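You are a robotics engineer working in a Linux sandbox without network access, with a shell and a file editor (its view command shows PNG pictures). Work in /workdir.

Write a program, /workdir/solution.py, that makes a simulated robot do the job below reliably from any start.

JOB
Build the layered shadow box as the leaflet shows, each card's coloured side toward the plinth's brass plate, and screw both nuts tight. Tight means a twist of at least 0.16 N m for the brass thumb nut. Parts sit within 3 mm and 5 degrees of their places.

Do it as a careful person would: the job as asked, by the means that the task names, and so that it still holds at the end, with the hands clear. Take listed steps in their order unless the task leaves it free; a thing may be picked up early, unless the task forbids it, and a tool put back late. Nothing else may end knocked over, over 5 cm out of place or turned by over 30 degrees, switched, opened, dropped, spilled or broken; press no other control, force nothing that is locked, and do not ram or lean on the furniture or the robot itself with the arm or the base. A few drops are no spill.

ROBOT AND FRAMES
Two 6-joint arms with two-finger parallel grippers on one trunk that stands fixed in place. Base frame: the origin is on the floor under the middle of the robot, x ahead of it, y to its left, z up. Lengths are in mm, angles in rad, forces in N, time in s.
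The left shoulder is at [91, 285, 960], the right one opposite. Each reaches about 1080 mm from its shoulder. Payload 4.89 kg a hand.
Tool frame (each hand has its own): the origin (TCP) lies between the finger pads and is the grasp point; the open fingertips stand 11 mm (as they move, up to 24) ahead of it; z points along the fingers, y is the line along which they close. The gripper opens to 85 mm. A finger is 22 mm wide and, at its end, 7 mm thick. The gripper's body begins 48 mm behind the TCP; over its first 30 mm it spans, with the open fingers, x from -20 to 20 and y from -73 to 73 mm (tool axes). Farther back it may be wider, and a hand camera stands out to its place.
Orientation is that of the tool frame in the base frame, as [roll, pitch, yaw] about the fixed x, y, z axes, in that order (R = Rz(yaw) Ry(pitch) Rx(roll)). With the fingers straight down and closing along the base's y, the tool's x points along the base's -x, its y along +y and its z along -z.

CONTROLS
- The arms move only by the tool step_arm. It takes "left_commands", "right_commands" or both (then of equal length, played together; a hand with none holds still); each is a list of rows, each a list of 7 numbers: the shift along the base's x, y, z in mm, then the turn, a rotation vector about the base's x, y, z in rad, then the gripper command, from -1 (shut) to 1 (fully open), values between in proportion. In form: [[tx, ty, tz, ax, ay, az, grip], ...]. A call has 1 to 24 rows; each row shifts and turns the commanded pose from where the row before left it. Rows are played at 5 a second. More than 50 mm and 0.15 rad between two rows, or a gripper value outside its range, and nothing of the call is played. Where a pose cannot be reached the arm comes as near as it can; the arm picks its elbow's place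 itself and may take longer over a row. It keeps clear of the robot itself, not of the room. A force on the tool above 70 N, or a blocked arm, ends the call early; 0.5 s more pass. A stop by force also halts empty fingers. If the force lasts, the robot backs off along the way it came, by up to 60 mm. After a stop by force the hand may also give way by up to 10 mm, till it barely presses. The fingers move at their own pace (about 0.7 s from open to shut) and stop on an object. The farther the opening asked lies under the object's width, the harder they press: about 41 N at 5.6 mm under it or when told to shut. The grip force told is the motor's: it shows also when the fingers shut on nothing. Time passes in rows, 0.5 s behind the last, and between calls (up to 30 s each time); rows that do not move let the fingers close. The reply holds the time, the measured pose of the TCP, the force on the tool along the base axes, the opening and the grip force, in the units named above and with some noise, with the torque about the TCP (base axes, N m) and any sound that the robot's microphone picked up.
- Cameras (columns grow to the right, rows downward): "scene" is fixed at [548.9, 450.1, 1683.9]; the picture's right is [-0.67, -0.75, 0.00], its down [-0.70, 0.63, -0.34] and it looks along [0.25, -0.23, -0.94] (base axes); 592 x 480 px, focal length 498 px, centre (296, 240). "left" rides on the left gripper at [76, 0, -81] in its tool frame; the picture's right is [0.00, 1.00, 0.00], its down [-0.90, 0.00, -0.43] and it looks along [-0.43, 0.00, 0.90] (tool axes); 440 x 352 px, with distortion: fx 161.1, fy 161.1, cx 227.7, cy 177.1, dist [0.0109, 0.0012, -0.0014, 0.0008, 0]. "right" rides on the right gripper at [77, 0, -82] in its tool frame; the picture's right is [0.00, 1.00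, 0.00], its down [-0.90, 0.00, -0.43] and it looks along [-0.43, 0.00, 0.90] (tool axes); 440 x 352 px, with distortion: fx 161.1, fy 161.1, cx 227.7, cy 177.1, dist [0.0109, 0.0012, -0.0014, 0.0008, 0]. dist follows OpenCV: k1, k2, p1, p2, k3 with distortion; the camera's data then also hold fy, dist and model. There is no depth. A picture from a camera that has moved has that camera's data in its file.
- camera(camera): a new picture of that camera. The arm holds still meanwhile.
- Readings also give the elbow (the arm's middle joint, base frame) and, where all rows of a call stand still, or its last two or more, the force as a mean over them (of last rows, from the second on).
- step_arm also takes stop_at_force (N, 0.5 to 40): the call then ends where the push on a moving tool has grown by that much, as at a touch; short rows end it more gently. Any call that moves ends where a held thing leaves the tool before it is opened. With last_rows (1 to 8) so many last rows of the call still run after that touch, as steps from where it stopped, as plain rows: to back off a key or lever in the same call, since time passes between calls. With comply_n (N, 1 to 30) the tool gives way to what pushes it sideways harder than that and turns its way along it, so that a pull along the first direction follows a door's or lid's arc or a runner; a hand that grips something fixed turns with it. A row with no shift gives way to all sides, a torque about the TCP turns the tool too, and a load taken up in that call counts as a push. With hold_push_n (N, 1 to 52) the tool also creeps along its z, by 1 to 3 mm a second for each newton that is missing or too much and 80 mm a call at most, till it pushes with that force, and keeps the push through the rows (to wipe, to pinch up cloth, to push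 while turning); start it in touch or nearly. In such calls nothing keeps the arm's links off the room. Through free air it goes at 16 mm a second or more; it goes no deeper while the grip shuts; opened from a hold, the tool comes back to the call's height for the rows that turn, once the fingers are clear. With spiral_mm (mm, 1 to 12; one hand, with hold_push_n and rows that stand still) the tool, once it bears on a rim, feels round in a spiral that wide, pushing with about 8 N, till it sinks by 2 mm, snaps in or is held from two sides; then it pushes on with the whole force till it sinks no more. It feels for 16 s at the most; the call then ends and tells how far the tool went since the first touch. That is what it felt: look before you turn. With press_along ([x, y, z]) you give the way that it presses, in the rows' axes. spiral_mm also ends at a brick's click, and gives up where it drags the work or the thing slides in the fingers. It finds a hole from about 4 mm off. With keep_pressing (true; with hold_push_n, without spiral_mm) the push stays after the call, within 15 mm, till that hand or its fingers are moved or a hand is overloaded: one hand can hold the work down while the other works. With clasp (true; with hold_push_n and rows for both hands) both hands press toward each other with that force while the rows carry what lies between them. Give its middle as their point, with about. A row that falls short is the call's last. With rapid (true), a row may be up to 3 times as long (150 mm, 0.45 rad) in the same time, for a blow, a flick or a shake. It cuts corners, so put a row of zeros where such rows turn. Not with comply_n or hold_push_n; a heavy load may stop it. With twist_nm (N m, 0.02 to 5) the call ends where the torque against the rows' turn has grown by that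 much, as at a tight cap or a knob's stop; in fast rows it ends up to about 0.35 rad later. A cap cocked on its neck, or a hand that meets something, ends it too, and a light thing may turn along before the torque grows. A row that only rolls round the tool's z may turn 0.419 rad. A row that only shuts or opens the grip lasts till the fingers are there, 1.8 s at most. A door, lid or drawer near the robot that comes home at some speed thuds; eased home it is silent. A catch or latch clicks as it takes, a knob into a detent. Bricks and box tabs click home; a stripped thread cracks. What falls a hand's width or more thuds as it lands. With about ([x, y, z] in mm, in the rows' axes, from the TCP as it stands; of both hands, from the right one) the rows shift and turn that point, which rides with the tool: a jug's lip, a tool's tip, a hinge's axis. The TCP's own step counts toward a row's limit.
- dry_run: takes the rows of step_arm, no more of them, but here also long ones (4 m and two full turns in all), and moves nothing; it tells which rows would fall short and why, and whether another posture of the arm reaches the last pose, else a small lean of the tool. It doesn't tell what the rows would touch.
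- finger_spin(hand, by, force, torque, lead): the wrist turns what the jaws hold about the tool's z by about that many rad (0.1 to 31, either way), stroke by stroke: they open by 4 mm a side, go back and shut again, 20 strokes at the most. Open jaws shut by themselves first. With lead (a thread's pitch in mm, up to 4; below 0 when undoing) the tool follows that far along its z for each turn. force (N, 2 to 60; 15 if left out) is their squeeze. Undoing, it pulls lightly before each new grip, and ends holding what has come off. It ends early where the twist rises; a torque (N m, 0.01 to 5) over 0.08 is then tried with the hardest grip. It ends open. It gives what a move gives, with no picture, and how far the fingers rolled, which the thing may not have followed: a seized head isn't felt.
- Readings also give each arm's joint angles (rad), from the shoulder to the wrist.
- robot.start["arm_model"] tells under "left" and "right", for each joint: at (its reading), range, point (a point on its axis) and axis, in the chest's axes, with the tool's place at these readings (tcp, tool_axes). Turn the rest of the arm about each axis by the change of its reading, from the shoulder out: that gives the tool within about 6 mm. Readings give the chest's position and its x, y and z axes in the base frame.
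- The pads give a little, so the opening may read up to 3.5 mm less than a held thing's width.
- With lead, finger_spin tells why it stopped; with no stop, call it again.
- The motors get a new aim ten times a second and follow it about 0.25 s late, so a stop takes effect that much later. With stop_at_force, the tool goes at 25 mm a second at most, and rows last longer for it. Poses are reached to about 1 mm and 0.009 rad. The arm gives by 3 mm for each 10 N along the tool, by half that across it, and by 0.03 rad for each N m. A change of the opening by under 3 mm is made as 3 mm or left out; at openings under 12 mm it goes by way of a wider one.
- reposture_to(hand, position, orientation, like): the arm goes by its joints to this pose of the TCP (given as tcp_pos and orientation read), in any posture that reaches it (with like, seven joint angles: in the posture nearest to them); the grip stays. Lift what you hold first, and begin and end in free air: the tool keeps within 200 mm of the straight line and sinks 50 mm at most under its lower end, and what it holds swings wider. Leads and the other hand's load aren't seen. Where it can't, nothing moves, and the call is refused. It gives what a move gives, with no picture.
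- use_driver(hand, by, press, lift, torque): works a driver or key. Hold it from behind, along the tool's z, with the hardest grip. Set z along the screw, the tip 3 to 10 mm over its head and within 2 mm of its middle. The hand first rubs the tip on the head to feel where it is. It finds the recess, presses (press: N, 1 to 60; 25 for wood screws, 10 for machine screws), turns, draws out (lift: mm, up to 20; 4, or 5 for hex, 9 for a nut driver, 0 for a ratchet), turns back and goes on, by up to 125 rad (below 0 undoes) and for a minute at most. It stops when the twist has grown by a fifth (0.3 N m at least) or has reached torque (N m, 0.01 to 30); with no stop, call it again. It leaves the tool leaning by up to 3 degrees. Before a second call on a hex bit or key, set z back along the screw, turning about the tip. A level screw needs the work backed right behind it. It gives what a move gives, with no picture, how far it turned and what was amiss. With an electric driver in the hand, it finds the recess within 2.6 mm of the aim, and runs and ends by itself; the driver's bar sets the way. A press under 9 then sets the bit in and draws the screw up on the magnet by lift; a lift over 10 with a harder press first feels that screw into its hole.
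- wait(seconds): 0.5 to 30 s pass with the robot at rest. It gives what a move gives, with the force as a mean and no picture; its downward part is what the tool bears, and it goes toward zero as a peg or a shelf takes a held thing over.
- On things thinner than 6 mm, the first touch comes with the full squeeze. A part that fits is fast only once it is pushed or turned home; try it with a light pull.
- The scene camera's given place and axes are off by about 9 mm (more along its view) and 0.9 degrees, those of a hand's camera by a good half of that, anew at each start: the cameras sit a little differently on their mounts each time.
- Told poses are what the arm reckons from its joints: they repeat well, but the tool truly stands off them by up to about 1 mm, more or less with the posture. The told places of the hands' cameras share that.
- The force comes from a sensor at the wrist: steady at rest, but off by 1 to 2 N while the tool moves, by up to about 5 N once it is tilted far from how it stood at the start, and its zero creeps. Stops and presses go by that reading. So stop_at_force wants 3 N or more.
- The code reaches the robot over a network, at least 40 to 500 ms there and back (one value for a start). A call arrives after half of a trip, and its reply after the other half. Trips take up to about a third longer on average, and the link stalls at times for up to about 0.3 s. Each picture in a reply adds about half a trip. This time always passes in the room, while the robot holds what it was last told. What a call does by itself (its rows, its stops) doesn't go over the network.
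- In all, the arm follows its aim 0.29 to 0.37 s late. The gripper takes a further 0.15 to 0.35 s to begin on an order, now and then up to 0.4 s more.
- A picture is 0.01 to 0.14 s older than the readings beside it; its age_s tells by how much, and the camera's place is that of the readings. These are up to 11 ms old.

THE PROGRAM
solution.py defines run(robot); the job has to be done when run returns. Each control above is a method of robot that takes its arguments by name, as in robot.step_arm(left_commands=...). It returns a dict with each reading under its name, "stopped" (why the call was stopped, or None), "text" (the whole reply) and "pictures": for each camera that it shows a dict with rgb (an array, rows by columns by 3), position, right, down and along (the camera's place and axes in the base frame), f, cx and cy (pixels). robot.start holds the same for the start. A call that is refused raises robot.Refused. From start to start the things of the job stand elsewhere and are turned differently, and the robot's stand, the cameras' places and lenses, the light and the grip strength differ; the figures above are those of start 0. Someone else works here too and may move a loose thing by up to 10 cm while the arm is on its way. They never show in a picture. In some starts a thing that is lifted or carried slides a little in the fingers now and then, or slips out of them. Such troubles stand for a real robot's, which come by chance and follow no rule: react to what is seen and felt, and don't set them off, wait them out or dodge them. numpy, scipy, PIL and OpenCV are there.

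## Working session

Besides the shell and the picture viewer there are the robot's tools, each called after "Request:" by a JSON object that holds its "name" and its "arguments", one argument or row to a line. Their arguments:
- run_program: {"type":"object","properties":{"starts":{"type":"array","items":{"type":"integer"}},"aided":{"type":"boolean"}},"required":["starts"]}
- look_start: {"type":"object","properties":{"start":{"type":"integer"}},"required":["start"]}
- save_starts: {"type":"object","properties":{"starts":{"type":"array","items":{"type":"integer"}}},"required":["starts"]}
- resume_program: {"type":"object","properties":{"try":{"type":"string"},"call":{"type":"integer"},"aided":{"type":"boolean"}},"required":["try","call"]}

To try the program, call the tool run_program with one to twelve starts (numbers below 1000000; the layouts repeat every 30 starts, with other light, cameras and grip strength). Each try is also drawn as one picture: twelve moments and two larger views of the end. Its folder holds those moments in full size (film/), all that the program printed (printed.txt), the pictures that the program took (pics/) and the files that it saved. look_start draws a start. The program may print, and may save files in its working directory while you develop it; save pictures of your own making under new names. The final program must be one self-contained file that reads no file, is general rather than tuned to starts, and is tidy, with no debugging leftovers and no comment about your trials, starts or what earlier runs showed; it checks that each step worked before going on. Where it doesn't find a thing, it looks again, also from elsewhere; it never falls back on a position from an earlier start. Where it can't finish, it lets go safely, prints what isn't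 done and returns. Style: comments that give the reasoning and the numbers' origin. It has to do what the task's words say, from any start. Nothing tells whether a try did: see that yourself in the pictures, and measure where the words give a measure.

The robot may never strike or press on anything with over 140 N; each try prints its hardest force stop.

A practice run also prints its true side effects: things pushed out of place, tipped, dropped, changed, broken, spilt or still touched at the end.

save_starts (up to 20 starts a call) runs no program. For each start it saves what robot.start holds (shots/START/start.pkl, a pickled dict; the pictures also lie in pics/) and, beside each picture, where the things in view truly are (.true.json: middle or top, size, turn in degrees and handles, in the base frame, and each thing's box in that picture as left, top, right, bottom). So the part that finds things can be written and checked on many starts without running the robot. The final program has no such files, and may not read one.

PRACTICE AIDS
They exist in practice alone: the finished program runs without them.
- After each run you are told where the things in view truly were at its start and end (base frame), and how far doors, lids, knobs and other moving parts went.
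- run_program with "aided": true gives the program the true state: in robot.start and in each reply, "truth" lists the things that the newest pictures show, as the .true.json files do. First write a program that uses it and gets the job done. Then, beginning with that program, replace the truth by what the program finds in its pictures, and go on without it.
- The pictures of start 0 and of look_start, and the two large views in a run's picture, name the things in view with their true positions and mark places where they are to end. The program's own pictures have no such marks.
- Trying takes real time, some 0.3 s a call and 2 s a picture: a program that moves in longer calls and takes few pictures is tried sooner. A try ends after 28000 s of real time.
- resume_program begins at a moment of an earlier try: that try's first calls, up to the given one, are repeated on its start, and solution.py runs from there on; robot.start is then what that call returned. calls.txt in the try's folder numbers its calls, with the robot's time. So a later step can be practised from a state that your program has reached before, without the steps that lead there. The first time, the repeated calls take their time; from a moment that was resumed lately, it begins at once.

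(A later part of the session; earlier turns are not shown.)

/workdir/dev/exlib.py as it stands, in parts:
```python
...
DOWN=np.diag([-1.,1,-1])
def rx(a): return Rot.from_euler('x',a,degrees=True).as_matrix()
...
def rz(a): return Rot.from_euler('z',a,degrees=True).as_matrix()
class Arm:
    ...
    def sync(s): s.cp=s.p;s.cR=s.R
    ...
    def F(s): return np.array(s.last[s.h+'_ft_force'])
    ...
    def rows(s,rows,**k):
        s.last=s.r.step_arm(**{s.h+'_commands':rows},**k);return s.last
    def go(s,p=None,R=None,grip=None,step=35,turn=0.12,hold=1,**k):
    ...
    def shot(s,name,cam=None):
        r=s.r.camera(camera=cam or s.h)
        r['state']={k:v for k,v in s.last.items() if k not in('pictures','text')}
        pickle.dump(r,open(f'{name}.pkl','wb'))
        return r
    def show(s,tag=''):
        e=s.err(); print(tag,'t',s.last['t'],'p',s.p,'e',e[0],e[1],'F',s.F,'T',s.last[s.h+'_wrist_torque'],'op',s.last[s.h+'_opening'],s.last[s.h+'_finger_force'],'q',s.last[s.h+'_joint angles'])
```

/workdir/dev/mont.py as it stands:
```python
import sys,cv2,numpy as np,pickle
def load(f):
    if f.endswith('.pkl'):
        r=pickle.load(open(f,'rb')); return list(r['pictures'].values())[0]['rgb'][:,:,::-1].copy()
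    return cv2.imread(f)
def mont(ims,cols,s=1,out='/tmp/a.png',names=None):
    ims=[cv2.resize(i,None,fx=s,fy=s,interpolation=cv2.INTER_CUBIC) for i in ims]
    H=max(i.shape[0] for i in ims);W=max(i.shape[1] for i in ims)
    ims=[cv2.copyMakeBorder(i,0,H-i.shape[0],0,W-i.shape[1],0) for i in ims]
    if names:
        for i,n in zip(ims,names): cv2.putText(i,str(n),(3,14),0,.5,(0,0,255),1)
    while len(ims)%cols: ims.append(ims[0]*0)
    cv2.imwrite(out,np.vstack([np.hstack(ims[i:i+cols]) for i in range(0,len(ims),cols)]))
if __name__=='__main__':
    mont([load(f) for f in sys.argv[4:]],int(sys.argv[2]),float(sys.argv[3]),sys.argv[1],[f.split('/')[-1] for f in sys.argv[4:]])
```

```bash
cd /workdir/runs/006_start0; sed 's/ q \[.*//' printed.txt | cut -c1-140 | head -52
```

```text
gripped t 13.7 p [659.   73.7 849.9] e [ 0.   0.7 -0.1] [0.29 0.15 0.01] F [0.1 0.  0.4] T [0.0, -0.02, 0.01] op 20.0 40.6
lifted t 16.2 p [ 659.    73.  1000.1] e [0.  0.  0.1] [0.29 0.21 0.01] F [ 0.4 -0.4 -1.8] T [0.05, 0.06, -0.02] op 20.0 40.7
over t 24.0 p [855.3 188.  995.3] e [ 0.3  0.  -0.7] [0.26 0.   0.21] F [-0.1 -0.2 -1.5] T [0.03, 0.0, 0.0] op 20.0 40.9
down t 26.3 p [854.8 188.1 975.8] e [-0.2  0.1 -0.2] [0.21 0.11 0.21] F [-0.3  0.4 -1.2] T [-0.05, 0.06, 0.0] op 20.0 40.5
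STOP stopped in row 3 (left hand): the force on the tool changed by as much as was asked; the commanded pose now lies on the row's line, as 
down t 27.7 p [854.7 188.1 975.3] e [0. 0. 0.] [0. 0. 0.] F [0.  0.4 0.9] T [-0.03, 0.06, 0.01] op 20.0 41.0
STOP stopped in row 6 (left hand): the force on the tool changed by as much as was asked; the commanded pose now lies on the row's line, as 
down t 29.7 p [854.7 188.1 975.3] e [0. 0. 0.] [0. 0. 0.] F [-0.4  0.7  0.9] T [-0.01, 0.01, 0.0] op 20.0 40.8
   truth [([719.0, 73.0, 799.0], -180.0, 0), ([856.0, 188.0, 925.0], 90.0, 0)]
   truth [([719.0, 73.0, 799.0], -180.0, 0), ([855.0, 188.0, 819.0], 90.0, 0)]
gripped t 44.8 p [719.3  72.9 849.8] e [ 0.3 -0.1 -0.2] [-0.   -0.09 -0.27] F [0.5 0.1 0.4] T [-0.01, 0.08, 0.0] op 20.0 41.1
lifted t 47.3 p [ 719.3   72.9 1000. ] e [ 0.3 -0.1  0. ] [-0.   -0.09 -0.27] F [ 0.4  0.1 -1.5] T [-0.01, 0.06, -0.02] op 20.0 40.7
over t 55.1 p [855.1 321.6 996.6] e [ 0.1 -0.4  0.6] [-0.21 -0.11  0.02] F [ 0.4 -0.1 -1.4] T [0.01, 0.06, 0.0] op 20.0 40.5
down t 57.4 p [855.1 321.6 976.1] e [ 0.1 -0.4  0.1] [-0.21 -0.11  0.02] F [ 0.   0.2 -0.8] T [0.0, -0.01, 0.01] op 20.0 40.7
STOP stopped in row 3 (left hand): the force on the tool changed by as much as was asked; the commanded pose now lies on the row's line, as 
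down t 58.8 p [855.  321.5 975.1] e [0. 0. 0.] [0. 0. 0.] F [0.1 0.1 0.6] T [0.0, -0.01, 0.01] op 20.0 40.7
STOP stopped in row 6 (left hand): the force on the tool changed by as much as was asked; the commanded pose now lies on the row's line, as 
down t 60.8 p [855.  321.4 975. ] e [0. 0. 0.] [0. 0. 0.] F [0.6 0.  0.4] T [0.03, -0.04, 0.0] op 20.0 40.5
   truth [([855.0, 321.0, 925.0], -90.0, 0), ([855.0, 188.0, 819.0], 90.0, 0)]
   truth [([855.0, 322.0, 819.0], -90.0, 0), ([855.0, 188.0, 819.0], 90.0, 0)]
gripped yellow t 81.0 p [789.9 421.7 862.6] e [-0.1   0.91  0.42] [ 0.13 -0.2  -0.04] F [-0.4 -0.1  0. ] T [0.05, -0.04, 0.0] op 2.8 36.4
lifted t 82.7 p [789.9 421.6 887.4] e [-0.1   0.81  0.22] [ 0.13 -0.2  -0.04] F [-0.2  0.1 -0.7] T [0.02, -0.03, -0.01] op 2.8 35.6
lifted t 85.9 p [ 720.4  421.5 1017.4] e [0.4  0.71 0.22] [ 0.13 -0.2  -0.04] F [-0.1  0.3 -0.4] T [-0.03, -0.02, -0.02] op 2.8 35.7
over t 95.0 p [897.1 238.5 987.8] e [ 0.1  -0.29 -0.38] [ 0.07 -0.2  -0.04] F [-0.4  0.  -0.4] T [0.01, -0.05, 0.0] op 2.8 35.8
down t 97.5 p [896.8 238.8 963.3] e [-0.2   0.01  0.12] [ 0.07 -0.2  -0.04] F [-0.2  0.   0. ] T [0.03, -0.03, 0.0] op 2.8 35.9
down t 101.4 p [897.2 238.8 897. ] e [ 0.2   0.01 -0.18] [ 0.07 -0.2  -0.04] F [-0.7  0.1  0.2] T [-0.01, -0.09, -0.02] op 2.8 35.9
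   truth [([897.0, 254.0, 834.0], -90.0, 0)]
   truth [([896.0, 255.0, 819.0], -90.0, 0)]
gripped pink t 124.2 p [795.8  78.9 862.4] e [ 0.8  -0.31  0.22] [ 0.22  0.09 -0.09] F [ 0.1  0.2 -0.3] T [-0.05, 0.02, -0.03] op 2.8 35.9
lifted t 126.0 p [795.5  79.1 887.3] e [ 0.5  -0.11  0.12] [ 0.1   0.03 -0.08] F [ 0.5  0.3 -0.8] T [-0.07, 0.06, -0.04] op 2.8 36.1
lifted t 129.3 p [ 725.7   79.2 1017.1] e [ 0.7  -0.01 -0.08] [ 0.1   0.03 -0.08] F [ 0.4  0.  -0.9] T [-0.03, 0.06, -0.05] op 2.8 35.8
over t 134.4 p [882.9 261.  988.4] e [-0.1  -0.21  0.22] [ 0.1  -0.09 -0.1 ] F [ 0.3  0.5 -0.5] T [-0.08, 0.04, -0.03] op 2.8 35.9
down t 136.9 p [882.9 260.8 963.1] e [-0.1  -0.41 -0.08] [ 0.1   0.03 -0.14] F [-0.2  0.6 -0.1] T [-0.09, -0.02, -0.01] op 2.8 35.8
down t 140.8 p [883.  261.  897.2] e [ 0.   -0.21  0.02] [ 0.1  -0.09 -0.1 ] F [ 0.5  0.2 -0.2] T [-0.03, 0.07, -0.03] op 2.8 35.8
   truth [([883.0, 255.0, 834.0], -90.0, 0)]
   truth [([883.0, 255.0, 819.0], -90.0, 0)]
gripped purple t 164.6 p [930.3 420.2 862.3] e [ 0.3  -0.59  0.12] [ 0.13  0.31 -0.13] F [-0.5 -0.1  0. ] T [0.01, -0.06, -0.02] op 2.8 35.6
STOP stopped in row 2 (left hand): the held thing left the tool; the commanded pose is now the measured one
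lifted t 166.3 p [930.4 420.7 887.4] e [0. 0. 0.] [0. 0. 0.] F [-0.7 -0.4  0. ] T [0.07, -0.09, -0.03] op 0.0 32.9
lifted t 169.5 p [ 859.6  420.1 1016.6] e [-0.4  -0.69 -0.58] [0. 0. 0.] F [-0.1 -0.3 -0.1] T [0.07, -0.01, 0.0] op 0.0 33.3
over t 179.7 p [869.2 239.  988.4] e [0.2  0.21 0.22] [0.3  0.2  0.24] F [-0.1 -0.3 -0.4] T [0.07, 0.0, 0.01] op 0.0 32.8
down t 182.2 p [869.3 238.8 963.8] e [0.3  0.01 0.62] [0.3  0.2  0.24] F [-0.4 -0.1 -0.2] T [0.03, -0.04, 0.0] op 0.0 32.9
down t 186.2 p [869.3 238.9 898.1] e [0.3  0.11 0.92] [0.3  0.2  0.24] F [-0.3  0.   0.4] T [0.0, -0.03, 0.0] op 0.0 32.7
   truth [([930.0, 437.0, 799.0], -90.0, 0)]
   truth [([930.0, 437.0, 799.0], -90.0, 0)]
gripped blue t 203.5 p [863.4 231.8 898.1] e [-66.6  121.8   36.32] [   1.69  -17.27 -124.53] F [-0.7  0.1  0.6] T [-0.01, -0.12, -0.01] op 
lifted t 205.0 p [861.2 232.5 914.7] e [-68.8  122.5   27.92] [   1.86  -17.82 -124.95] F [-0.1 -0.1 -0.1] T [0.03, -0.01, -0.02] op 0.0 32.
lifted t 208.2 p [ 791.6  232.3 1044.1] e [-68.4  122.3   27.32] [   1.92  -17.95 -124.94] F [ 0.4 -0.1 -0.1] T [0.02, 0.06, -0.01] op 0.0 3
over t 221.9 p [854.7 292.7 987.7] e [-0.3   0.7  -0.08] [-0.42  0.03 -0.32] F [ 1.   0.  -0.7] T [-0.05, 0.11, -0.09] op 0.0 33.0
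down t 224.4 p [854.5 292.7 962.6] e [-0.5   0.7  -0.18] [-0.54 -0.02 -0.29] F [ 1.2  0.3 -0.5] T [-0.08, 0.14, -0.1] op 0.0 33.2
down t 228.3 p [854.6 292.8 897.1] e [-0.4   0.8   0.32] [-0.42 -0.03 -0.28] F [ 0.6  0.3 -0.8] T [-0.11, 0.07, -0.06] op 0.0 33.3
   truth [([930.0, 73.0, 799.0], -90.0, 0)]
```

View /workdir/runs/006_start0/film.png

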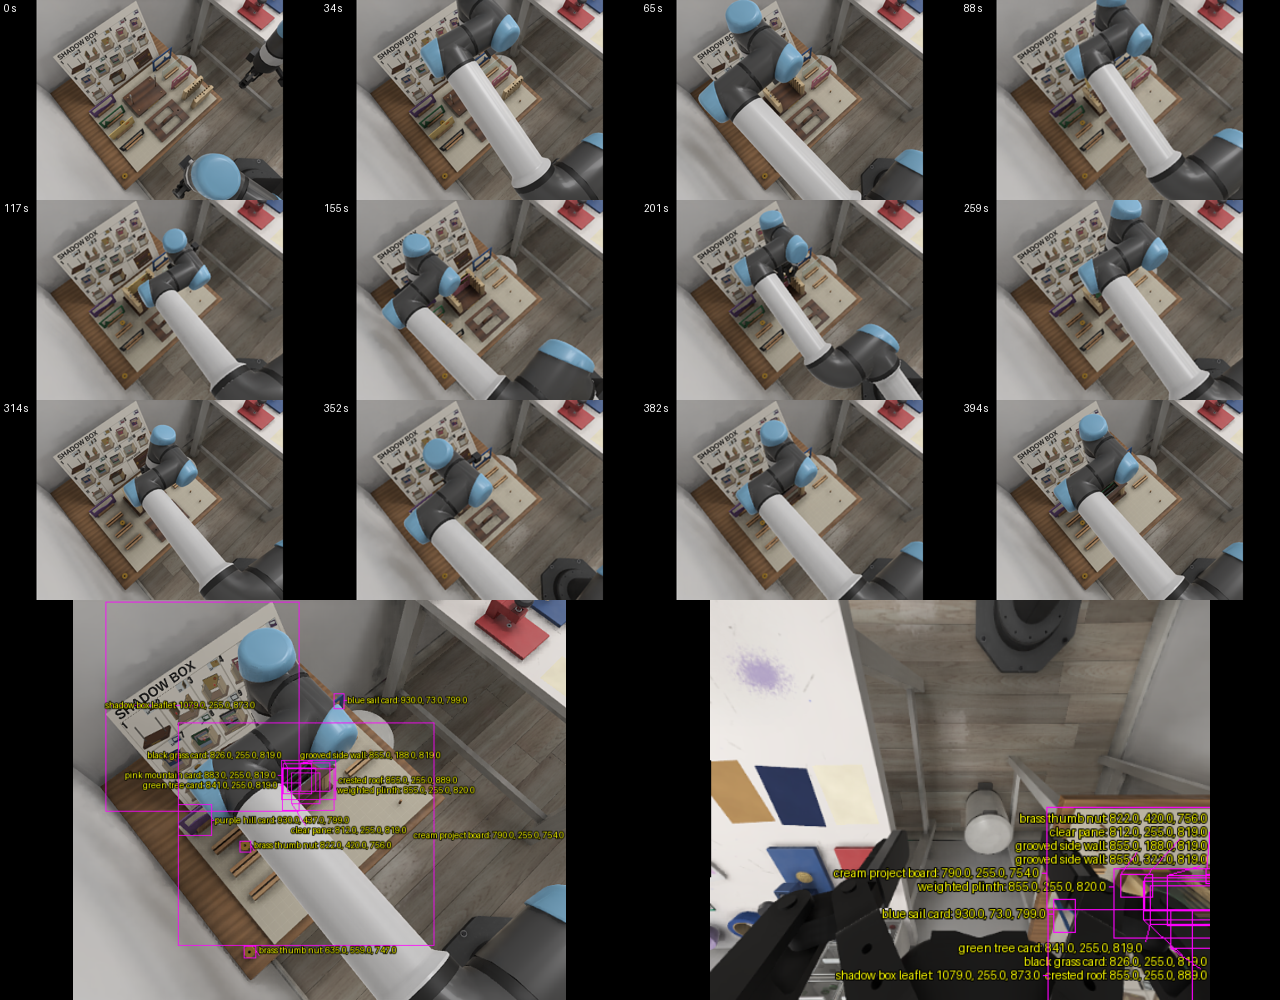

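```bash
cd /workdir
sed -n 1,22p runs/006_start0/calls.txt | tr '\n' ';'
cat > dev/ex4.py <<'E'
def G(w): return w/42.5-1
def look(c,t,up=(0,0,1)):
    a=np.array(t,float)-c;a/=np.linalg.norm(a); r=np.cross(a,up); r/=np.linalg.norm(r); r=-r; d=np.cross(a,r)
    C=np.array([r,d,a]).T; M=np.array([[0,1,0],[-.902,0,-.431],[-.431,0,.902]]).T
    R=C@M.T; return np.array(c)-R@np.array([76,0,-81]),R
def run(robot):
    Rr=Arm(robot,'right'); L=Arm(robot,'left')
    def fine(p,R):
        L.go(p,R)
        for i in range(2):
            e=L.p-np.array(p); w=Rot.from_matrix(L.R@R.T).as_rotvec()
            if np.linalg.norm(e)<.5 and np.linalg.norm(w)<.004: break
            L.sync(); L.go(p,R)
    Rr.go([480,-250,1050])
    x=659;a0=-90;a1=0;y=188
    L.go([x,73,950],rz(a0)@DOWN,grip=G(36)); fine([x,73,880],rz(a0)@DOWN); L.go([x,73,850]); L.go(grip=-1,hold=0)
    L.go([x,73,1000]); L.go([750,150,1080],DOWN)
    p,R=look(np.array([600,-50,1000.]),[750,150,1000]); print(p); Rr.go(p,R); Rr.show('R'); Rr.shot('a0')
    L.go([700,100,1080],rx(-50)@DOWN); Rr.shot('a1'); L.shot('a2')
    L.go([750,150,1080],DOWN)
    L.go([855,y,1005],rz(a1)@DOWN); fine([855,y,996],rz(a1)@DOWN); L.show('over'); Rr.shot('a3')
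    L.go([855,y,977],step=5)
    for ax in (0,1):
      for s in (1,-1):
        for k in (1,2,3):
            p=np.array([855,y,977.]); p[ax]+=s*k; L.go(p,hold=2); L.show(f'side{ax} {s*k}')
        L.go([855,y,977],hold=2)
    for k in range(8):
        L.go(L.cp+[0,0,-1],hold=2); L.show('dn')
    Rr.shot('a4')
    L.go([855,y,977],hold=2)
    r=L.rows([[0,0,0,0,0,0,-1]]*3,hold_push_n=6,spiral_mm=3); print(r['text'].split('\n')[0],r['stopped'],[l for l in r['text'].split('\n') if not l.startswith(('left_','right_','chest'))]); L.sync(); L.show('spiral')
    r=L.go(L.cp+[0,0,-(L.cp[2]-880)],step=5,stop_at_force=8); L.show('down')
    for k in range(14):
        L.go(L.cp+[0,0,-1],hold=2); L.show('dn')
    L.go(L.cp+[0,0,4]); L.go(grip=G(36),hold=0); L.go(L.cp+[0,0,100]); L.go([750,150,1080],DOWN,grip=-1); Rr.shot('a5'); L.go(R=rz(-90)@DOWN); Rr.shot('a6'); L.go(grip=G(36)); Rr.shot('a7')
    L.go([700,300,1000],DOWN,grip=1); L.go([640,500,860],rx(45)@DOWN); L.shot('a8');  L.go([700,540,820],rx(50)@DOWN); L.shot('a9')
E
cat dev/exlib.py dev/ex4.py > solution.py
```

```text
1 2.6 s step_arm;2 6.5 s step_arm;3 8.0 s step_arm;4 9.3 s step_arm;5 10.6 s step_arm;6 11.9 s step_arm;7 13.7 s step_arm;8 13.9 s camera;9 16.2 s step_arm;10 20.1 s step_arm;11 21.4 s step_arm;12 22.7 s step_arm;13 24.0 s step_arm;14 24.3 s camera;15 26.3 s step_arm;16 27.7 s step_arm;17 29.7 s step_arm;18 30.0 s camera;19 31.6 s step_arm;20 33.3 s step_arm;21 33.6 s camera;22 37.6 s step_arm;
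```

Request:
{"name": "run_program", "arguments": {
  "starts": [0],
  "aided": true
}}

```text
start 0: the program ran to its end; ended at 133 s after 75 calls; force stops 0; side effects: none; picture: runs/007_start0/film.png
truly, at the start (base frame, mm): weighted plinth middle [855.0, 255.0, 820.0], turned -90.0 degrees; grooved side wall middle [719.0, 73.0, 799.0], turned 180.0 degrees; grooved side wall middle [659.0, 73.0, 799.0], turned 0.0 degrees; yellow sky card middle [790.0, 437.0, 799.0], turned -90.0 degrees; pink mountain card middle [795.0, 73.0, 799.0], turned -90.0 degrees; purple hill card middle [930.0, 437.0, 799.0], turned -90.0 degrees; blue sail card middle [930.0, 73.0, 799.0], turned -90.0 degrees; green tree card middle [860.0, 437.0, 799.0], turned -90.0 degrees; black grass card middle [720.0, 437.0, 799.0], turned -90.0 degrees; clear pane middle [862.0, 73.0, 799.0], turned -90.0 degrees; crested roof middle [694.0, 255.0, 768.0], turned -90.0 degrees; brass thumb nut middle [635.0, 559.0, 747.0], turned 175.0 degrees; brass thumb nut middle [822.0, 420.0, 756.0], turned 10.0 degrees
truly, at the end (base frame, mm): weighted plinth middle [855.0, 255.0, 820.0], turned -90.0 degrees; grooved side wall middle [719.0, 73.0, 799.0], turned -180.0 degrees; grooved side wall middle [855.0, 188.0, 819.0], turned 90.0 degrees; yellow sky card middle [790.0, 437.0, 799.0], turned -90.0 degrees; pink mountain card middle [795.0, 73.0, 799.0], turned -90.0 degrees; purple hill card middle [930.0, 437.0, 799.0], turned -90.0 degrees; blue sail card middle [930.0, 73.0, 799.0], turned -90.0 degrees; green tree card middle [860.0, 437.0, 799.0], turned -90.0 degrees; black grass card middle [720.0, 437.0, 799.0], turned -90.0 degrees;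 clear pane middle [862.0, 73.0, 799.0], turned -90.0 degrees; crested roof middle [694.0, 255.0, 768.0], turned -90.0 degrees; brass thumb nut middle [635.0, 559.0, 747.0], turned 175.0 degrees; brass thumb nut middle [822.0, 420.0, 756.0], turned 10.0 degrees; cream project board middle [790.0, 255.0, 754.0], turned -90.0 degrees
] [0. 0. 0.] F [-0.1  0.5 -1.4] T [-0.06, 0.0, 0.01] op 20.0 41.4 q [0.12, 0.916, 0.0, 0.904, 1.82, 1.569, 0.124]
dn t 89.8 p [854.8 187.9 879.2] e [-0.2 -0.4  0.2] [0. 0. 0.] F [-0.1  0.5 -1.6] T [-0.07, -0.01, 0.0] op 20.0 41.2 q [0.12, 0.916, 0.0, 0.906, 1.822, 1.569, 0.124]
dn t 91.3 p [854.8 187.9 877.7] e [-0.2 -0.4 -0.3] [0. 0. 0.] F [ 0.1  0.4 -1.2] T [-0.04, 0.02, 0.01] op 20.0 40.5 q [0.12, 0.918, 0.0, 0.908, 1.826, 1.569, 0.124]
dn t 92.9 p [854.8 188.  877.1] e [-0.2 -0.3  0.1] [0. 0. 0.] F [-0.2  0.3 -1. ] T [-0.03, -0.02, 0.01] op 20.0 40.9 q [0.12, 0.918, 0.0, 0.908, 1.827, 1.569, 0.124]
dn t 94.4 p [854.8 187.9 876.1] e [-0.2 -0.4  0.1] [0. 0. 0.] F [-0.2  0.2 -1. ] T [-0.03, -0.03, 0.01] op 20.0 41.2 q [0.12, 0.918, 0.0, 0.909, 1.827, 1.569, 0.124]
dn t 95.9 p [855.2 188.  874.9] e [ 0.2 -0.3 -0.1] [0. 0. 0.] F [-0.1  0.5 -1.3] T [-0.08, -0.02, 0.0] op 20.0 40.5 q [0.12, 0.92, 0.0, 0.911, 1.831, 1.569, 0.124]
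dn t 97.4 p [855.2 188.  874.5] e [ 0.2 -0.3  0.5] [0. 0. 0.] F [-0.7  0.  -0.3] T [0.0, -0.05, 0.01] op 20.0 40.6 q [0.12, 0.92, 0.0, 0.911, 1.833, 1.569, 0.124]
dn t 98.9 p [855.1 188.  874.5] e [ 0.1 -0.3  1.5] [ 0.07 -0.06  0.  ] F [0.  0.1 1.1] T [-0.03, -0.06, 0.01] op 20.0 40.9 q [0.122, 0.92, 0.0, 0.911, 1.833, 1.571, 0.126]
dn t 100.4 p [855.  187.9 874.5] e [ 0.  -0.4  2.5] [ 0.07 -0.06  0.  ] F [-2.   0.1  5.1] T [0.05, -0.08, 0.02] op 20.0 40.8 q [0.122, 0.92, 0.0, 0.913, 1.833, 1.571, 0.126]
dn t 101.9 p [855.  187.9 874.5] e [ 0.  -0.4  3.5] [ 0.07 -0.06  0.  ] F [-1.8  0.2  7.2] T [0.06, 0.32, -0.01] op 20.0 41.0 q [0.122, 0.92, 0.0, 0.913, 1.834, 1.573, 0.126]
dn t 103.5 p [855.2 187.9 874.4] e [ 0.2 -0.4  4.4] [ 0.07 -0.17  0.  ] F [-3.1  0.3  8.5] T [0.09, -0.22, 0.05] op 20.0 40.6 q [0.122, 0.92, 0.0, 0.915, 1.836, 1.573, 0.126]
dn t 105.0 p [855.2 187.9 874.4] e [ 0.2 -0.4  5.4] [ 0.18 -0.17  0.  ] F [-1.6  0.6  8.4] T [0.01, -0.1, -0.01] op 20.0 40.8 q [0.122, 0.92, 0.0, 0.915, 1.836, 1.573, 0.126]
dn t 106.5 p [855.2 187.8 874.4] e [ 0.2 -0.5  6.4] [ 0.18 -0.17  0.  ] F [-2.3  0.6 11.5] T [0.05, 0.25, 0.0] op 20.0 40.8 q [0.122, 0.92, 0.0, 0.913, 1.836, 1.573, 0.126]
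dn t 108.0 p [855.2 187.8 874.4] e [ 0.2 -0.5  7.4] [ 0.18 -0.17  0.  ] F [-3.6  0.8 12.1] T [0.05, -0.29, 0.02] op 20.0 40.5 q [0.122, 0.922, 0.0, 0.913, 1.836, 1.573, 0.126]
dn t 109.5 p [855.3 187.8 874.4] e [ 0.3 -0.5  8.4] [ 0.18 -0.17  0.  ] F [-3.5  1.  14.5] T [0.06, -0.22, 0.04] op 20.0 40.8 q [0.122, 0.922, 0.0, 0.913, 1.836, 1.573, 0.126]
```

```bash
cd /workdir/runs/007_start0; sed 's/ q \[.*//;s/ op .*//' printed.txt | cut -c1-330 | head -29;  python3 ../../dev/mont.py /tmp/a.png 3 1.3 a0.pkl a1.pkl a4.pkl a5.pkl a6.pkl a9.pkl
```

```text
[ 663.49   34.65 1033.64]
R t 23.2 p [ 664.2   34.8 1032.8] e [ 0.71  0.15 -0.84] [-0.09  0.18 -0.14] F [-0.5  0.2  1.5] T [-0.1, 0.07, -0.1]
over t 33.0 p [855.2 188.  995.9] e [ 0.2  0.  -0.1] [-0.09 -0.    0.21] F [ 0.1 -0.4 -1.1] T [0.06, 0.02, 0.0]
side0 1 t 36.9 p [855.7 188.4 979.5] e [-0.3  0.4  2.5] [-0.09  0.29  0.21] F [-2.4  0.3  4.3] T [-0.03, 0.24, 0.0]
side0 2 t 38.4 p [856.1 188.3 976.5] e [-0.9  0.3 -0.5] [-0.09  0.4   0.21] F [-2.4  0.  -1.1] T [-0.02, 0.28, -0.01]
side0 3 t 39.9 p [856.5 188.3 976.5] e [-1.5  0.3 -0.5] [-0.09  0.52  0.21] F [-2.6 -0.3 -0.8] T [0.02, 0.32, -0.02]
side0 -1 t 42.9 p [854.  188.3 976.9] e [ 0.   0.3 -0.1] [-0.09 -0.    0.21] F [ 0.4  0.4 -1.6] T [-0.05, 0.06, -0.01]
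side0 -2 t 44.4 p [853.4 188.3 976.6] e [ 0.4  0.3 -0.4] [-0.03 -0.4   0.21] F [ 2.7  0.8 -2. ] T [-0.06, -0.13, 0.01]
side0 -3 t 45.9 p [852.7 187.9 976.9] e [ 0.7 -0.1 -0.1] [-0.03 -0.4   0.21] F [ 2.9  0.9 -2.5] T [-0.02, -0.23, 0.0]
side1 1 t 48.9 p [854.9 189.  977. ] e [-0.1  0.   0. ] [-0.21 -0.    0.21] F [ 0.4 -0.4 -1. ] T [-0.06, 0.06, -0.01]
side1 2 t 50.4 p [854.9 189.5 976.4] e [-0.1 -0.5 -0.6] [-0.49 -0.    0.21] F [ 0.3 -2.4 -0.9] T [-0.28, 0.05, -0.01]
side1 3 t 51.9 p [854.9 189.8 976.7] e [-0.1 -1.2 -0.3] [-0.61 -0.    0.21] F [ 0.6 -2.9 -1.9] T [-0.31, 0.05, -0.02]
side1 -1 t 55.0 p [854.9 187.4 977.2] e [-0.1  0.4  0.2] [0.09 0.   0.21] F [-0.1  1.5 -1.9] T [0.06, 0.0, -0.01]
side1 -2 t 56.5 p [855.1 186.7 977.1] e [0.1 0.7 0.1] [0.49 0.   0.21] F [-0.2  2.9 -0.8] T [0.24, 0.03, -0.01]
side1 -3 t 58.0 p [855.2 186.5 977. ] e [0.2 1.5 0. ] [0.49 0.   0.21] F [-0.1  3.7 -0.7] T [0.26, 0.06, -0.01]
dn t 61.0 p [854.9 187.9 976.1] e [-0.1 -0.1  0.1] [-0.09 -0.    0.21] F [ 0.5  0.  -2. ] T [0.01, 0.08, 0.0]
dn t 62.5 p [854.8 188.1 974.8] e [-0.2  0.1 -0.2] [-0.09 -0.    0.21] F [ 0.4  0.2 -1.6] T [-0.03, 0.07, 0.0]
dn t 64.0 p [854.7 188.1 974. ] e [-0.3  0.1  0. ] [-0.09 -0.    0.21] F [ 0.1  0.1 -1.6] T [-0.02, 0.05, 0.0]
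dn t 65.5 p [854.9 188.2 972.5] e [-0.1  0.2 -0.5] [-0.09 -0.    0.21] F [-0.2  0.3 -1.9] T [-0.05, 0.02, 0.0]
dn t 67.0 p [855.  187.9 971.9] e [ 0.  -0.1 -0.1] [-0.09 -0.    0.21] F [-0.2  0.1 -1.7] T [-0.02, 0.01, 0.0]
dn t 68.5 p [855.1 188.2 971.2] e [0.1 0.2 0.2] [-0.09 -0.    0.21] F [-0.1  0.2 -1.5] T [-0.03, 0.02, 0.0]
dn t 70.0 p [855.  188.1 969.6] e [ 0.   0.1 -0.4] [-0.09 -0.    0.21] F [ 0.2  0.2 -1.3] T [-0.03, 0.06, 0.0]
dn t 71.5 p [855.  188.1 969.1] e [0.  0.1 0.1] [-0.09 -0.    0.21] F [ 0.   0.3 -1.3] T [-0.03, 0.03, 0.0]
t: 86.4 None ['t: 86.4', "left joints allow a turn about the tool's z of: [3.142, -2.793]"]
spiral t 86.4 p [855.  188.3 896.8] e [0. 0. 0.] [0. 0. 0.] F [-0.2  0.2 -1.2] T [-0.03, 0.0, 0.0]
down t 88.3 p [854.8 187.8 880. ] e [-0.2 -0.5  0. ] [0. 0. 0.] F [-0.1  0.5 -1.4] T [-0.06, 0.0, 0.01]
dn t 89.8 p [854.8 187.9 879.2] e [-0.2 -0.4  0.2] [0. 0. 0.] F [-0.1  0.5 -1.6] T [-0.07, -0.01, 0.0]
dn t 91.3 p [854.8 187.9 877.7] e [-0.2 -0.4 -0.3] [0. 0. 0.] F [ 0.1  0.4 -1.2] T [-0.04, 0.02, 0.01]
dn t 92.9 p [854.8 188.  877.1] e [-0.2 -0.3  0.1] [0. 0. 0.] F [-0.2  0.3 -1. ] T [-0.03, -0.02, 0.01]
```

View /tmp/a.png

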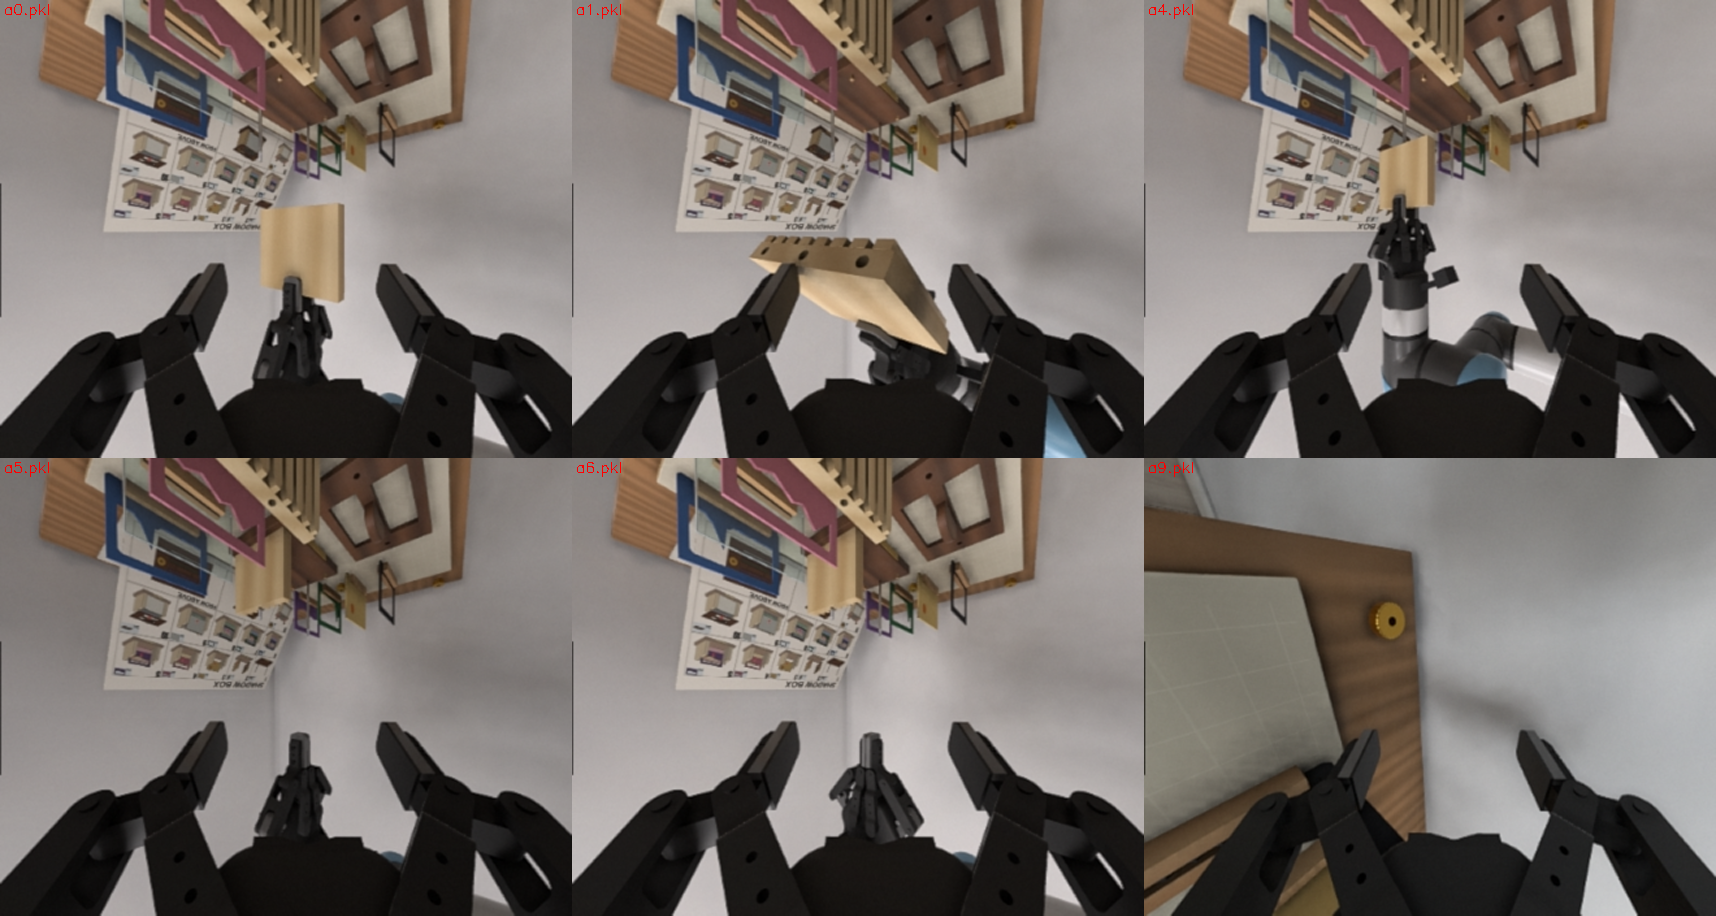

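```bash
cd /workdir
cat > dev/ex5.py <<'E'
def G(w): return w/42.5-1
def extra(r): return [r['stopped']]+[l for l in r['text'].split('\n') if not l.startswith(('left_','right_','chest'))]+[k for k in r if not k.startswith(('left_','right_','chest'))]
def run(robot):
    Rr=Arm(robot,'right'); L=Arm(robot,'left')
    def fine(p,R):
        L.go(p,R)
        for i in range(2):
            e=L.p-np.array(p); w=Rot.from_matrix(L.R@R.T).as_rotvec()
            if np.linalg.norm(e)<.5 and np.linalg.norm(w)<.004: break
            L.sync(); L.go(p,R)
    def tr(name):
        r=robot.camera(camera='left')
        print('   truth',[(t['centre'],t['yaw'],t['tilt']) for t in r['truth'] if name in t['name']])
    L.grip=G(40)
    L.go([780,330,980],DOWN); L.go([800,410,900]); L.go([822,418,830]); L.shot('a0'); fine([822,419.5,790],DOWN); L.shot('a1'); fine([822,420,775],DOWN); L.shot('a2')
    L.go(grip=-1,hold=0); L.show('gripped'); L.shot('a3'); L.go([822,415,900]); L.go([822,390,960]); tr('nut'); L.shot('a4')
    L.go([855,325,950]); fine([855,325,921],DOWN); L.shot('a5'); tr('nut')
    for k in range(12):
        L.go(L.cp+[0,0,-1],hold=2); L.show('dn')
        if L.F[2]>3: break
    tr('nut'); L.shot('a6')
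    for k in range(6):
        r=L.last=robot.finger_spin(hand='left',by=[3,6.28,20,31,31,31][k],force=15,torque=0.22,lead=1.0); L.sync(); L.show('spin'); print(extra(r)); tr('nut'); L.shot(f'b{k}')
E
cat dev/exlib.py dev/ex5.py > solution.py
```

```text
(no output)
```

Request:
{"name": "resume_program", "arguments": {
  "try": "006_start0",
  "call": 249,
  "aided": true
}}

```text
start 0: the program ran to its end; ended at 642 s after 56 calls; force stops 1, the hardest at 70 N; side effects: none; picture: runs/008_start0/film.png
truly, at the start (base frame, mm): weighted plinth middle [855.0, 255.0, 820.0], turned -90.0 degrees; grooved side wall middle [719.0, 73.0, 799.0], turned 180.0 degrees; grooved side wall middle [659.0, 73.0, 799.0], turned 0.0 degrees; yellow sky card middle [790.0, 437.0, 799.0], turned -90.0 degrees; pink mountain card middle [795.0, 73.0, 799.0], turned -90.0 degrees; purple hill card middle [930.0, 437.0, 799.0], turned -90.0 degrees; blue sail card middle [930.0, 73.0, 799.0], turned -90.0 degrees; green tree card middle [860.0, 437.0, 799.0], turned -90.0 degrees; black grass card middle [720.0, 437.0, 799.0], turned -90.0 degrees; clear pane middle [862.0, 73.0, 799.0], turned -90.0 degrees; crested roof middle [694.0, 255.0, 768.0], turned -90.0 degrees; brass thumb nut middle [635.0, 559.0, 747.0], turned 175.0 degrees; brass thumb nut middle [822.0, 420.0, 756.0], turned 10.0 degrees
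truly, at the end (base frame, mm): weighted plinth middle [855.0, 256.0, 820.0], turned -90.0 degrees; grooved side wall middle [854.0, 323.0, 819.0], turned -89.0 degrees; grooved side wall middle [856.0, 189.0, 819.0], turned 90.0 degrees; yellow sky card middle [897.0, 256.0, 819.0], turned -89.0 degrees; pink mountain card middle [883.0, 256.0, 819.0], turned -90.0 degrees; purple hill card middle [930.0, 437.0, 799.0], turned -90.0 degrees; blue sail card middle [930.0, 73.0, 799.0], turned -90.0 degrees; green tree card middle [841.0, 256.0, 819.0], turned -90.0 degrees; black grass card middle [827.0, 255.0, 819.0], turned -89.0 degrees; clear pane middle [813.0, 256.0, 819.0], turned -89.0 degrees; crested roof middle [855.0, 256.0, 889.0], turned -90.0 degrees; brass thumb nut middle [635.0, 559.0, 747.0], turned 175.0 degrees; brass thumb nut middle [855.0, 326.0, 885.0], turned -18.0 degrees; cream project board middle [790.0, 255.0, 754.0], turned -90.0 degrees; shadow box leaflet middle [1079.0, 255.0, 873.0], turned -90.0 degrees
], -160.0, 0)]
spin t 490.6 p [854.9 324.5 909.4] e [0. 0. 0.] [0. 0. 0.] F [ 0.2  0.  -0.3] T [-0.01, 0.03, 0.0] op 35.2 0.0 q [-0.047, 0.813, 0.0, 1.021, 1.843, 1.576, -0.955]
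[None, 't: 490.6', 'stops so far: 1, the hardest at 70 N', 'fingers rolled: 6.283', 'strokes: 4', 'stopped', 'text', 't', 'stops so far', 'fingers rolled', 'strokes', 'truth', 'pictures']
   truth [([635.0, 559.0, 747.0], 175.0, 0), ([855.0, 325.0, 890.0], -159.0, 0)]
spin t 555.8 p [855.5 326.5 906.6] e [0. 0. 0.] [0. 0. 0.] F [ 0.7 -0.1 -0.4] T [0.0, 0.11, 0.0] op 35.2 0.0 q [-0.054, 0.812, 0.0, 1.033, 1.859, 1.562, -2.71]
[None, 't: 555.8', 'stops so far: 1, the hardest at 70 N', 'fingers rolled: 17.453', 'strokes: 7', 'stopped', 'text', 't', 'stops so far', 'fingers rolled', 'strokes', 'truth', 'pictures']
   truth [([635.0, 559.0, 747.0], 175.0, 0), ([855.0, 325.0, 887.0], -78.0, 0)]
spin t 614.5 p [854.7 325.4 905.2] e [0. 0. 0.] [0. 0. 0.] F [ 0.3 -0.1 -0.3] T [0.02, 0.04, 0.0] op 35.2 0.0 q [-0.054, 0.808, 0.0, 1.044, 1.869, 1.555, -0.518]
['the twist at the wrist rose to the torque asked for', 't: 614.5', 'stops so far: 1, the hardest at 70 N', 'fingers rolled: 11.135', 'strokes: 6', 'stopped: the twist at the wrist rose to the torque asked for', 'stopped', 'text', 't', 'stops so far', 'fingers rolled', 'strokes', 'truth', 'pictures']
   truth [([635.0, 559.0, 747.0], 175.0, 0), ([855.0, 326.0, 885.0], -12.0, 0)]
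spin t 627.8 p [854.8 325.3 905.3] e [0. 0. 0.] [0. 0. 0.] F [ 0.4 -0.1  0. ] T [0.0, 0.06, 0.0] op 35.2 0.1 q [-0.054, 0.808, 0.0, 1.044, 1.869, 1.557, -0.572]
['the twist at the wrist rose to the torque asked for', 't: 627.8', 'stops so far: 1, the hardest at 70 N', 'fingers rolled: 0.0', 'strokes: 2', 'stopped: the twist at the wrist rose to the torque asked for', 'stopped', 'text', 't', 'stops so far', 'fingers rolled', 'strokes', 'truth', 'pictures']
   truth [([635.0, 559.0, 747.0], 175.0, 0), ([855.0, 326.0, 885.0], -15.0, 0)]
spin t 641.4 p [854.9 325.2 905.5] e [0. 0. 0.] [0. 0. 0.] F [ 0.7 -0.1 -0.2] T [0.01, 0.11, 0.0] op 35.2 0.1 q [-0.054, 0.808, 0.0, 1.042, 1.869, 1.557, -0.63]
['the twist at the wrist rose to the torque asked for', 't: 641.4', 'stops so far: 1, the hardest at 70 N', 'fingers rolled: 0.0', 'strokes: 2', 'stopped: the twist at the wrist rose to the torque asked for', 'stopped', 'text', 't', 'stops so far', 'fingers rolled', 'strokes', 'truth', 'pictures']
   truth [([635.0, 559.0, 747.0], 175.0, 0), ([855.0, 326.0, 885.0], -18.0, 0)]
```

```bash
cd /workdir/runs/008_start0; sed 's/ q \[.*//' printed.txt | cut -c1-200 | head -26;  python3 ../../dev/mont.py /tmp/a.png 3 1.3 a1.pkl a3.pkl a5.pkl a6.pkl b1.pkl b5.pkl
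```

```text
gripped t 412.7 p [822.  419.7 775.7] e [ 0.  -0.3  0.7] [-0.02  0.4   0.21] F [ 0.2 -0.4  0.2] T [0.05, 0.04, 0.0] op 23.7 40.9
   truth [([635.0, 559.0, 747.0], 175.0, 0), ([822.0, 390.0, 941.0], 11.0, 0)]
   truth [([635.0, 559.0, 747.0], 175.0, 0), ([855.0, 325.0, 901.0], 10.0, 1)]
dn t 425.2 p [855.1 325.1 918.9] e [ 0.1  0.1 -1.1] [ 0.32 -0.12 -0.26] F [ 0.2 -0.3 -0.1] T [0.05, 0.04, 0.01] op 23.7 41.3
dn t 426.7 p [855.2 324.8 917.8] e [ 0.2 -0.2 -1.2] [ 0.32 -0.12 -0.26] F [ 0.6 -0.2 -0.2] T [0.02, 0.1, 0.0] op 23.7 40.9
dn t 428.2 p [855.2 324.8 917.9] e [ 0.2 -0.2 -0.1] [ 0.32 -0.12 -0.26] F [ 0.5 -0.2  0. ] T [0.03, 0.09, 0.0] op 23.7 41.1
dn t 429.7 p [855.  324.7 916.9] e [ 0.  -0.3 -0.1] [ 0.32 -0.12 -0.26] F [ 0.3 -0.1 -0.4] T [0.0, 0.06, 0.01] op 23.7 40.8
dn t 431.2 p [854.9 324.8 915.8] e [-0.1 -0.2 -0.2] [ 0.32 -0.12 -0.26] F [ 0.8 -0.6 -0.3] T [0.08, 0.13, 0.0] op 23.7 40.9
dn t 432.7 p [855.  324.8 914.5] e [ 0.  -0.2 -0.5] [ 0.32 -0.12 -0.26] F [ 0.7 -0.3 -0.4] T [0.03, 0.11, 0.0] op 23.7 41.0
dn t 434.2 p [855.  324.7 913.4] e [ 0.  -0.3 -0.6] [ 0.32 -0.12 -0.26] F [ 0.9 -0.3 -0.8] T [0.04, 0.14, 0.0] op 23.7 40.7
dn t 435.7 p [854.9 324.6 912.3] e [-0.1 -0.4 -0.7] [ 0.32 -0.12 -0.26] F [ 0.7 -0.4 -0.6] T [0.05, 0.11, 0.0] op 23.7 41.2
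dn t 437.2 p [854.9 325.1 910.5] e [-0.1  0.1 -1.5] [ 0.32 -0.   -0.26] F [-0.1  0.1 -2.6] T [0.03, 0.15, 0.0] op 23.7 40.4
dn t 438.8 p [854.9 325.1 910.5] e [-0.1  0.1 -0.5] [ 0.32 -0.12 -0.26] F [ 0.5 -0.1 -0.6] T [0.05, 0.15, -0.02] op 23.7 41.1
dn t 440.3 p [854.9 325.1 910.5] e [-0.1  0.1  0.5] [ 0.38 -0.12 -0.32] F [0.9 0.  2.3] T [0.05, 0.15, -0.02] op 23.7 40.7
dn t 441.8 p [854.9 325.1 910.5] e [-0.1  0.1  1.5] [ 0.38 -0.12 -0.32] F [ 0.4 -0.7  4. ] T [0.14, 0.16, -0.01] op 23.7 40.4
   truth [([635.0, 559.0, 747.0], 175.0, 0), ([855.0, 325.0, 891.0], 11.0, 0)]
spin t 459.7 p [855.3 324.7 910. ] e [0. 0. 0.] [0. 0. 0.] F [-0.1 -0.2  0.2] T [0.02, 0.01, 0.0] op 35.2 0.0
[None, 't: 459.7', 'stops so far: 1, the hardest at 70 N', 'fingers rolled: 3.002', 'strokes: 3', 'stopped', 'text', 't', 'stops so far', 'fingers rolled', 'strokes', 'truth', 'pictures']
   truth [([635.0, 559.0, 747.0], 175.0, 0), ([855.0, 325.0, 891.0], -160.0, 0)]
spin t 490.6 p [854.9 324.5 909.4] e [0. 0. 0.] [0. 0. 0.] F [ 0.2  0.  -0.3] T [-0.01, 0.03, 0.0] op 35.2 0.0
[None, 't: 490.6', 'stops so far: 1, the hardest at 70 N', 'fingers rolled: 6.283', 'strokes: 4', 'stopped', 'text', 't', 'stops so far', 'fingers rolled', 'strokes', 'truth', 'pictures']
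   truth [([635.0, 559.0, 747.0], 175.0, 0), ([855.0, 325.0, 890.0], -159.0, 0)]
spin t 555.8 p [855.5 326.5 906.6] e [0. 0. 0.] [0. 0. 0.] F [ 0.7 -0.1 -0.4] T [0.0, 0.11, 0.0] op 35.2 0.0
[None, 't: 555.8', 'stops so far: 1, the hardest at 70 N', 'fingers rolled: 17.453', 'strokes: 7', 'stopped', 'text', 't', 'stops so far', 'fingers rolled', 'strokes', 'truth', 'pictures']
   truth [([635.0, 559.0, 747.0], 175.0, 0), ([855.0, 325.0, 887.0], -78.0, 0)]
spin t 614.5 p [854.7 325.4 905.2] e [0. 0. 0.] [0. 0. 0.] F [ 0.3 -0.1 -0.3] T [0.02, 0.04, 0.0] op 35.2 0.0
```

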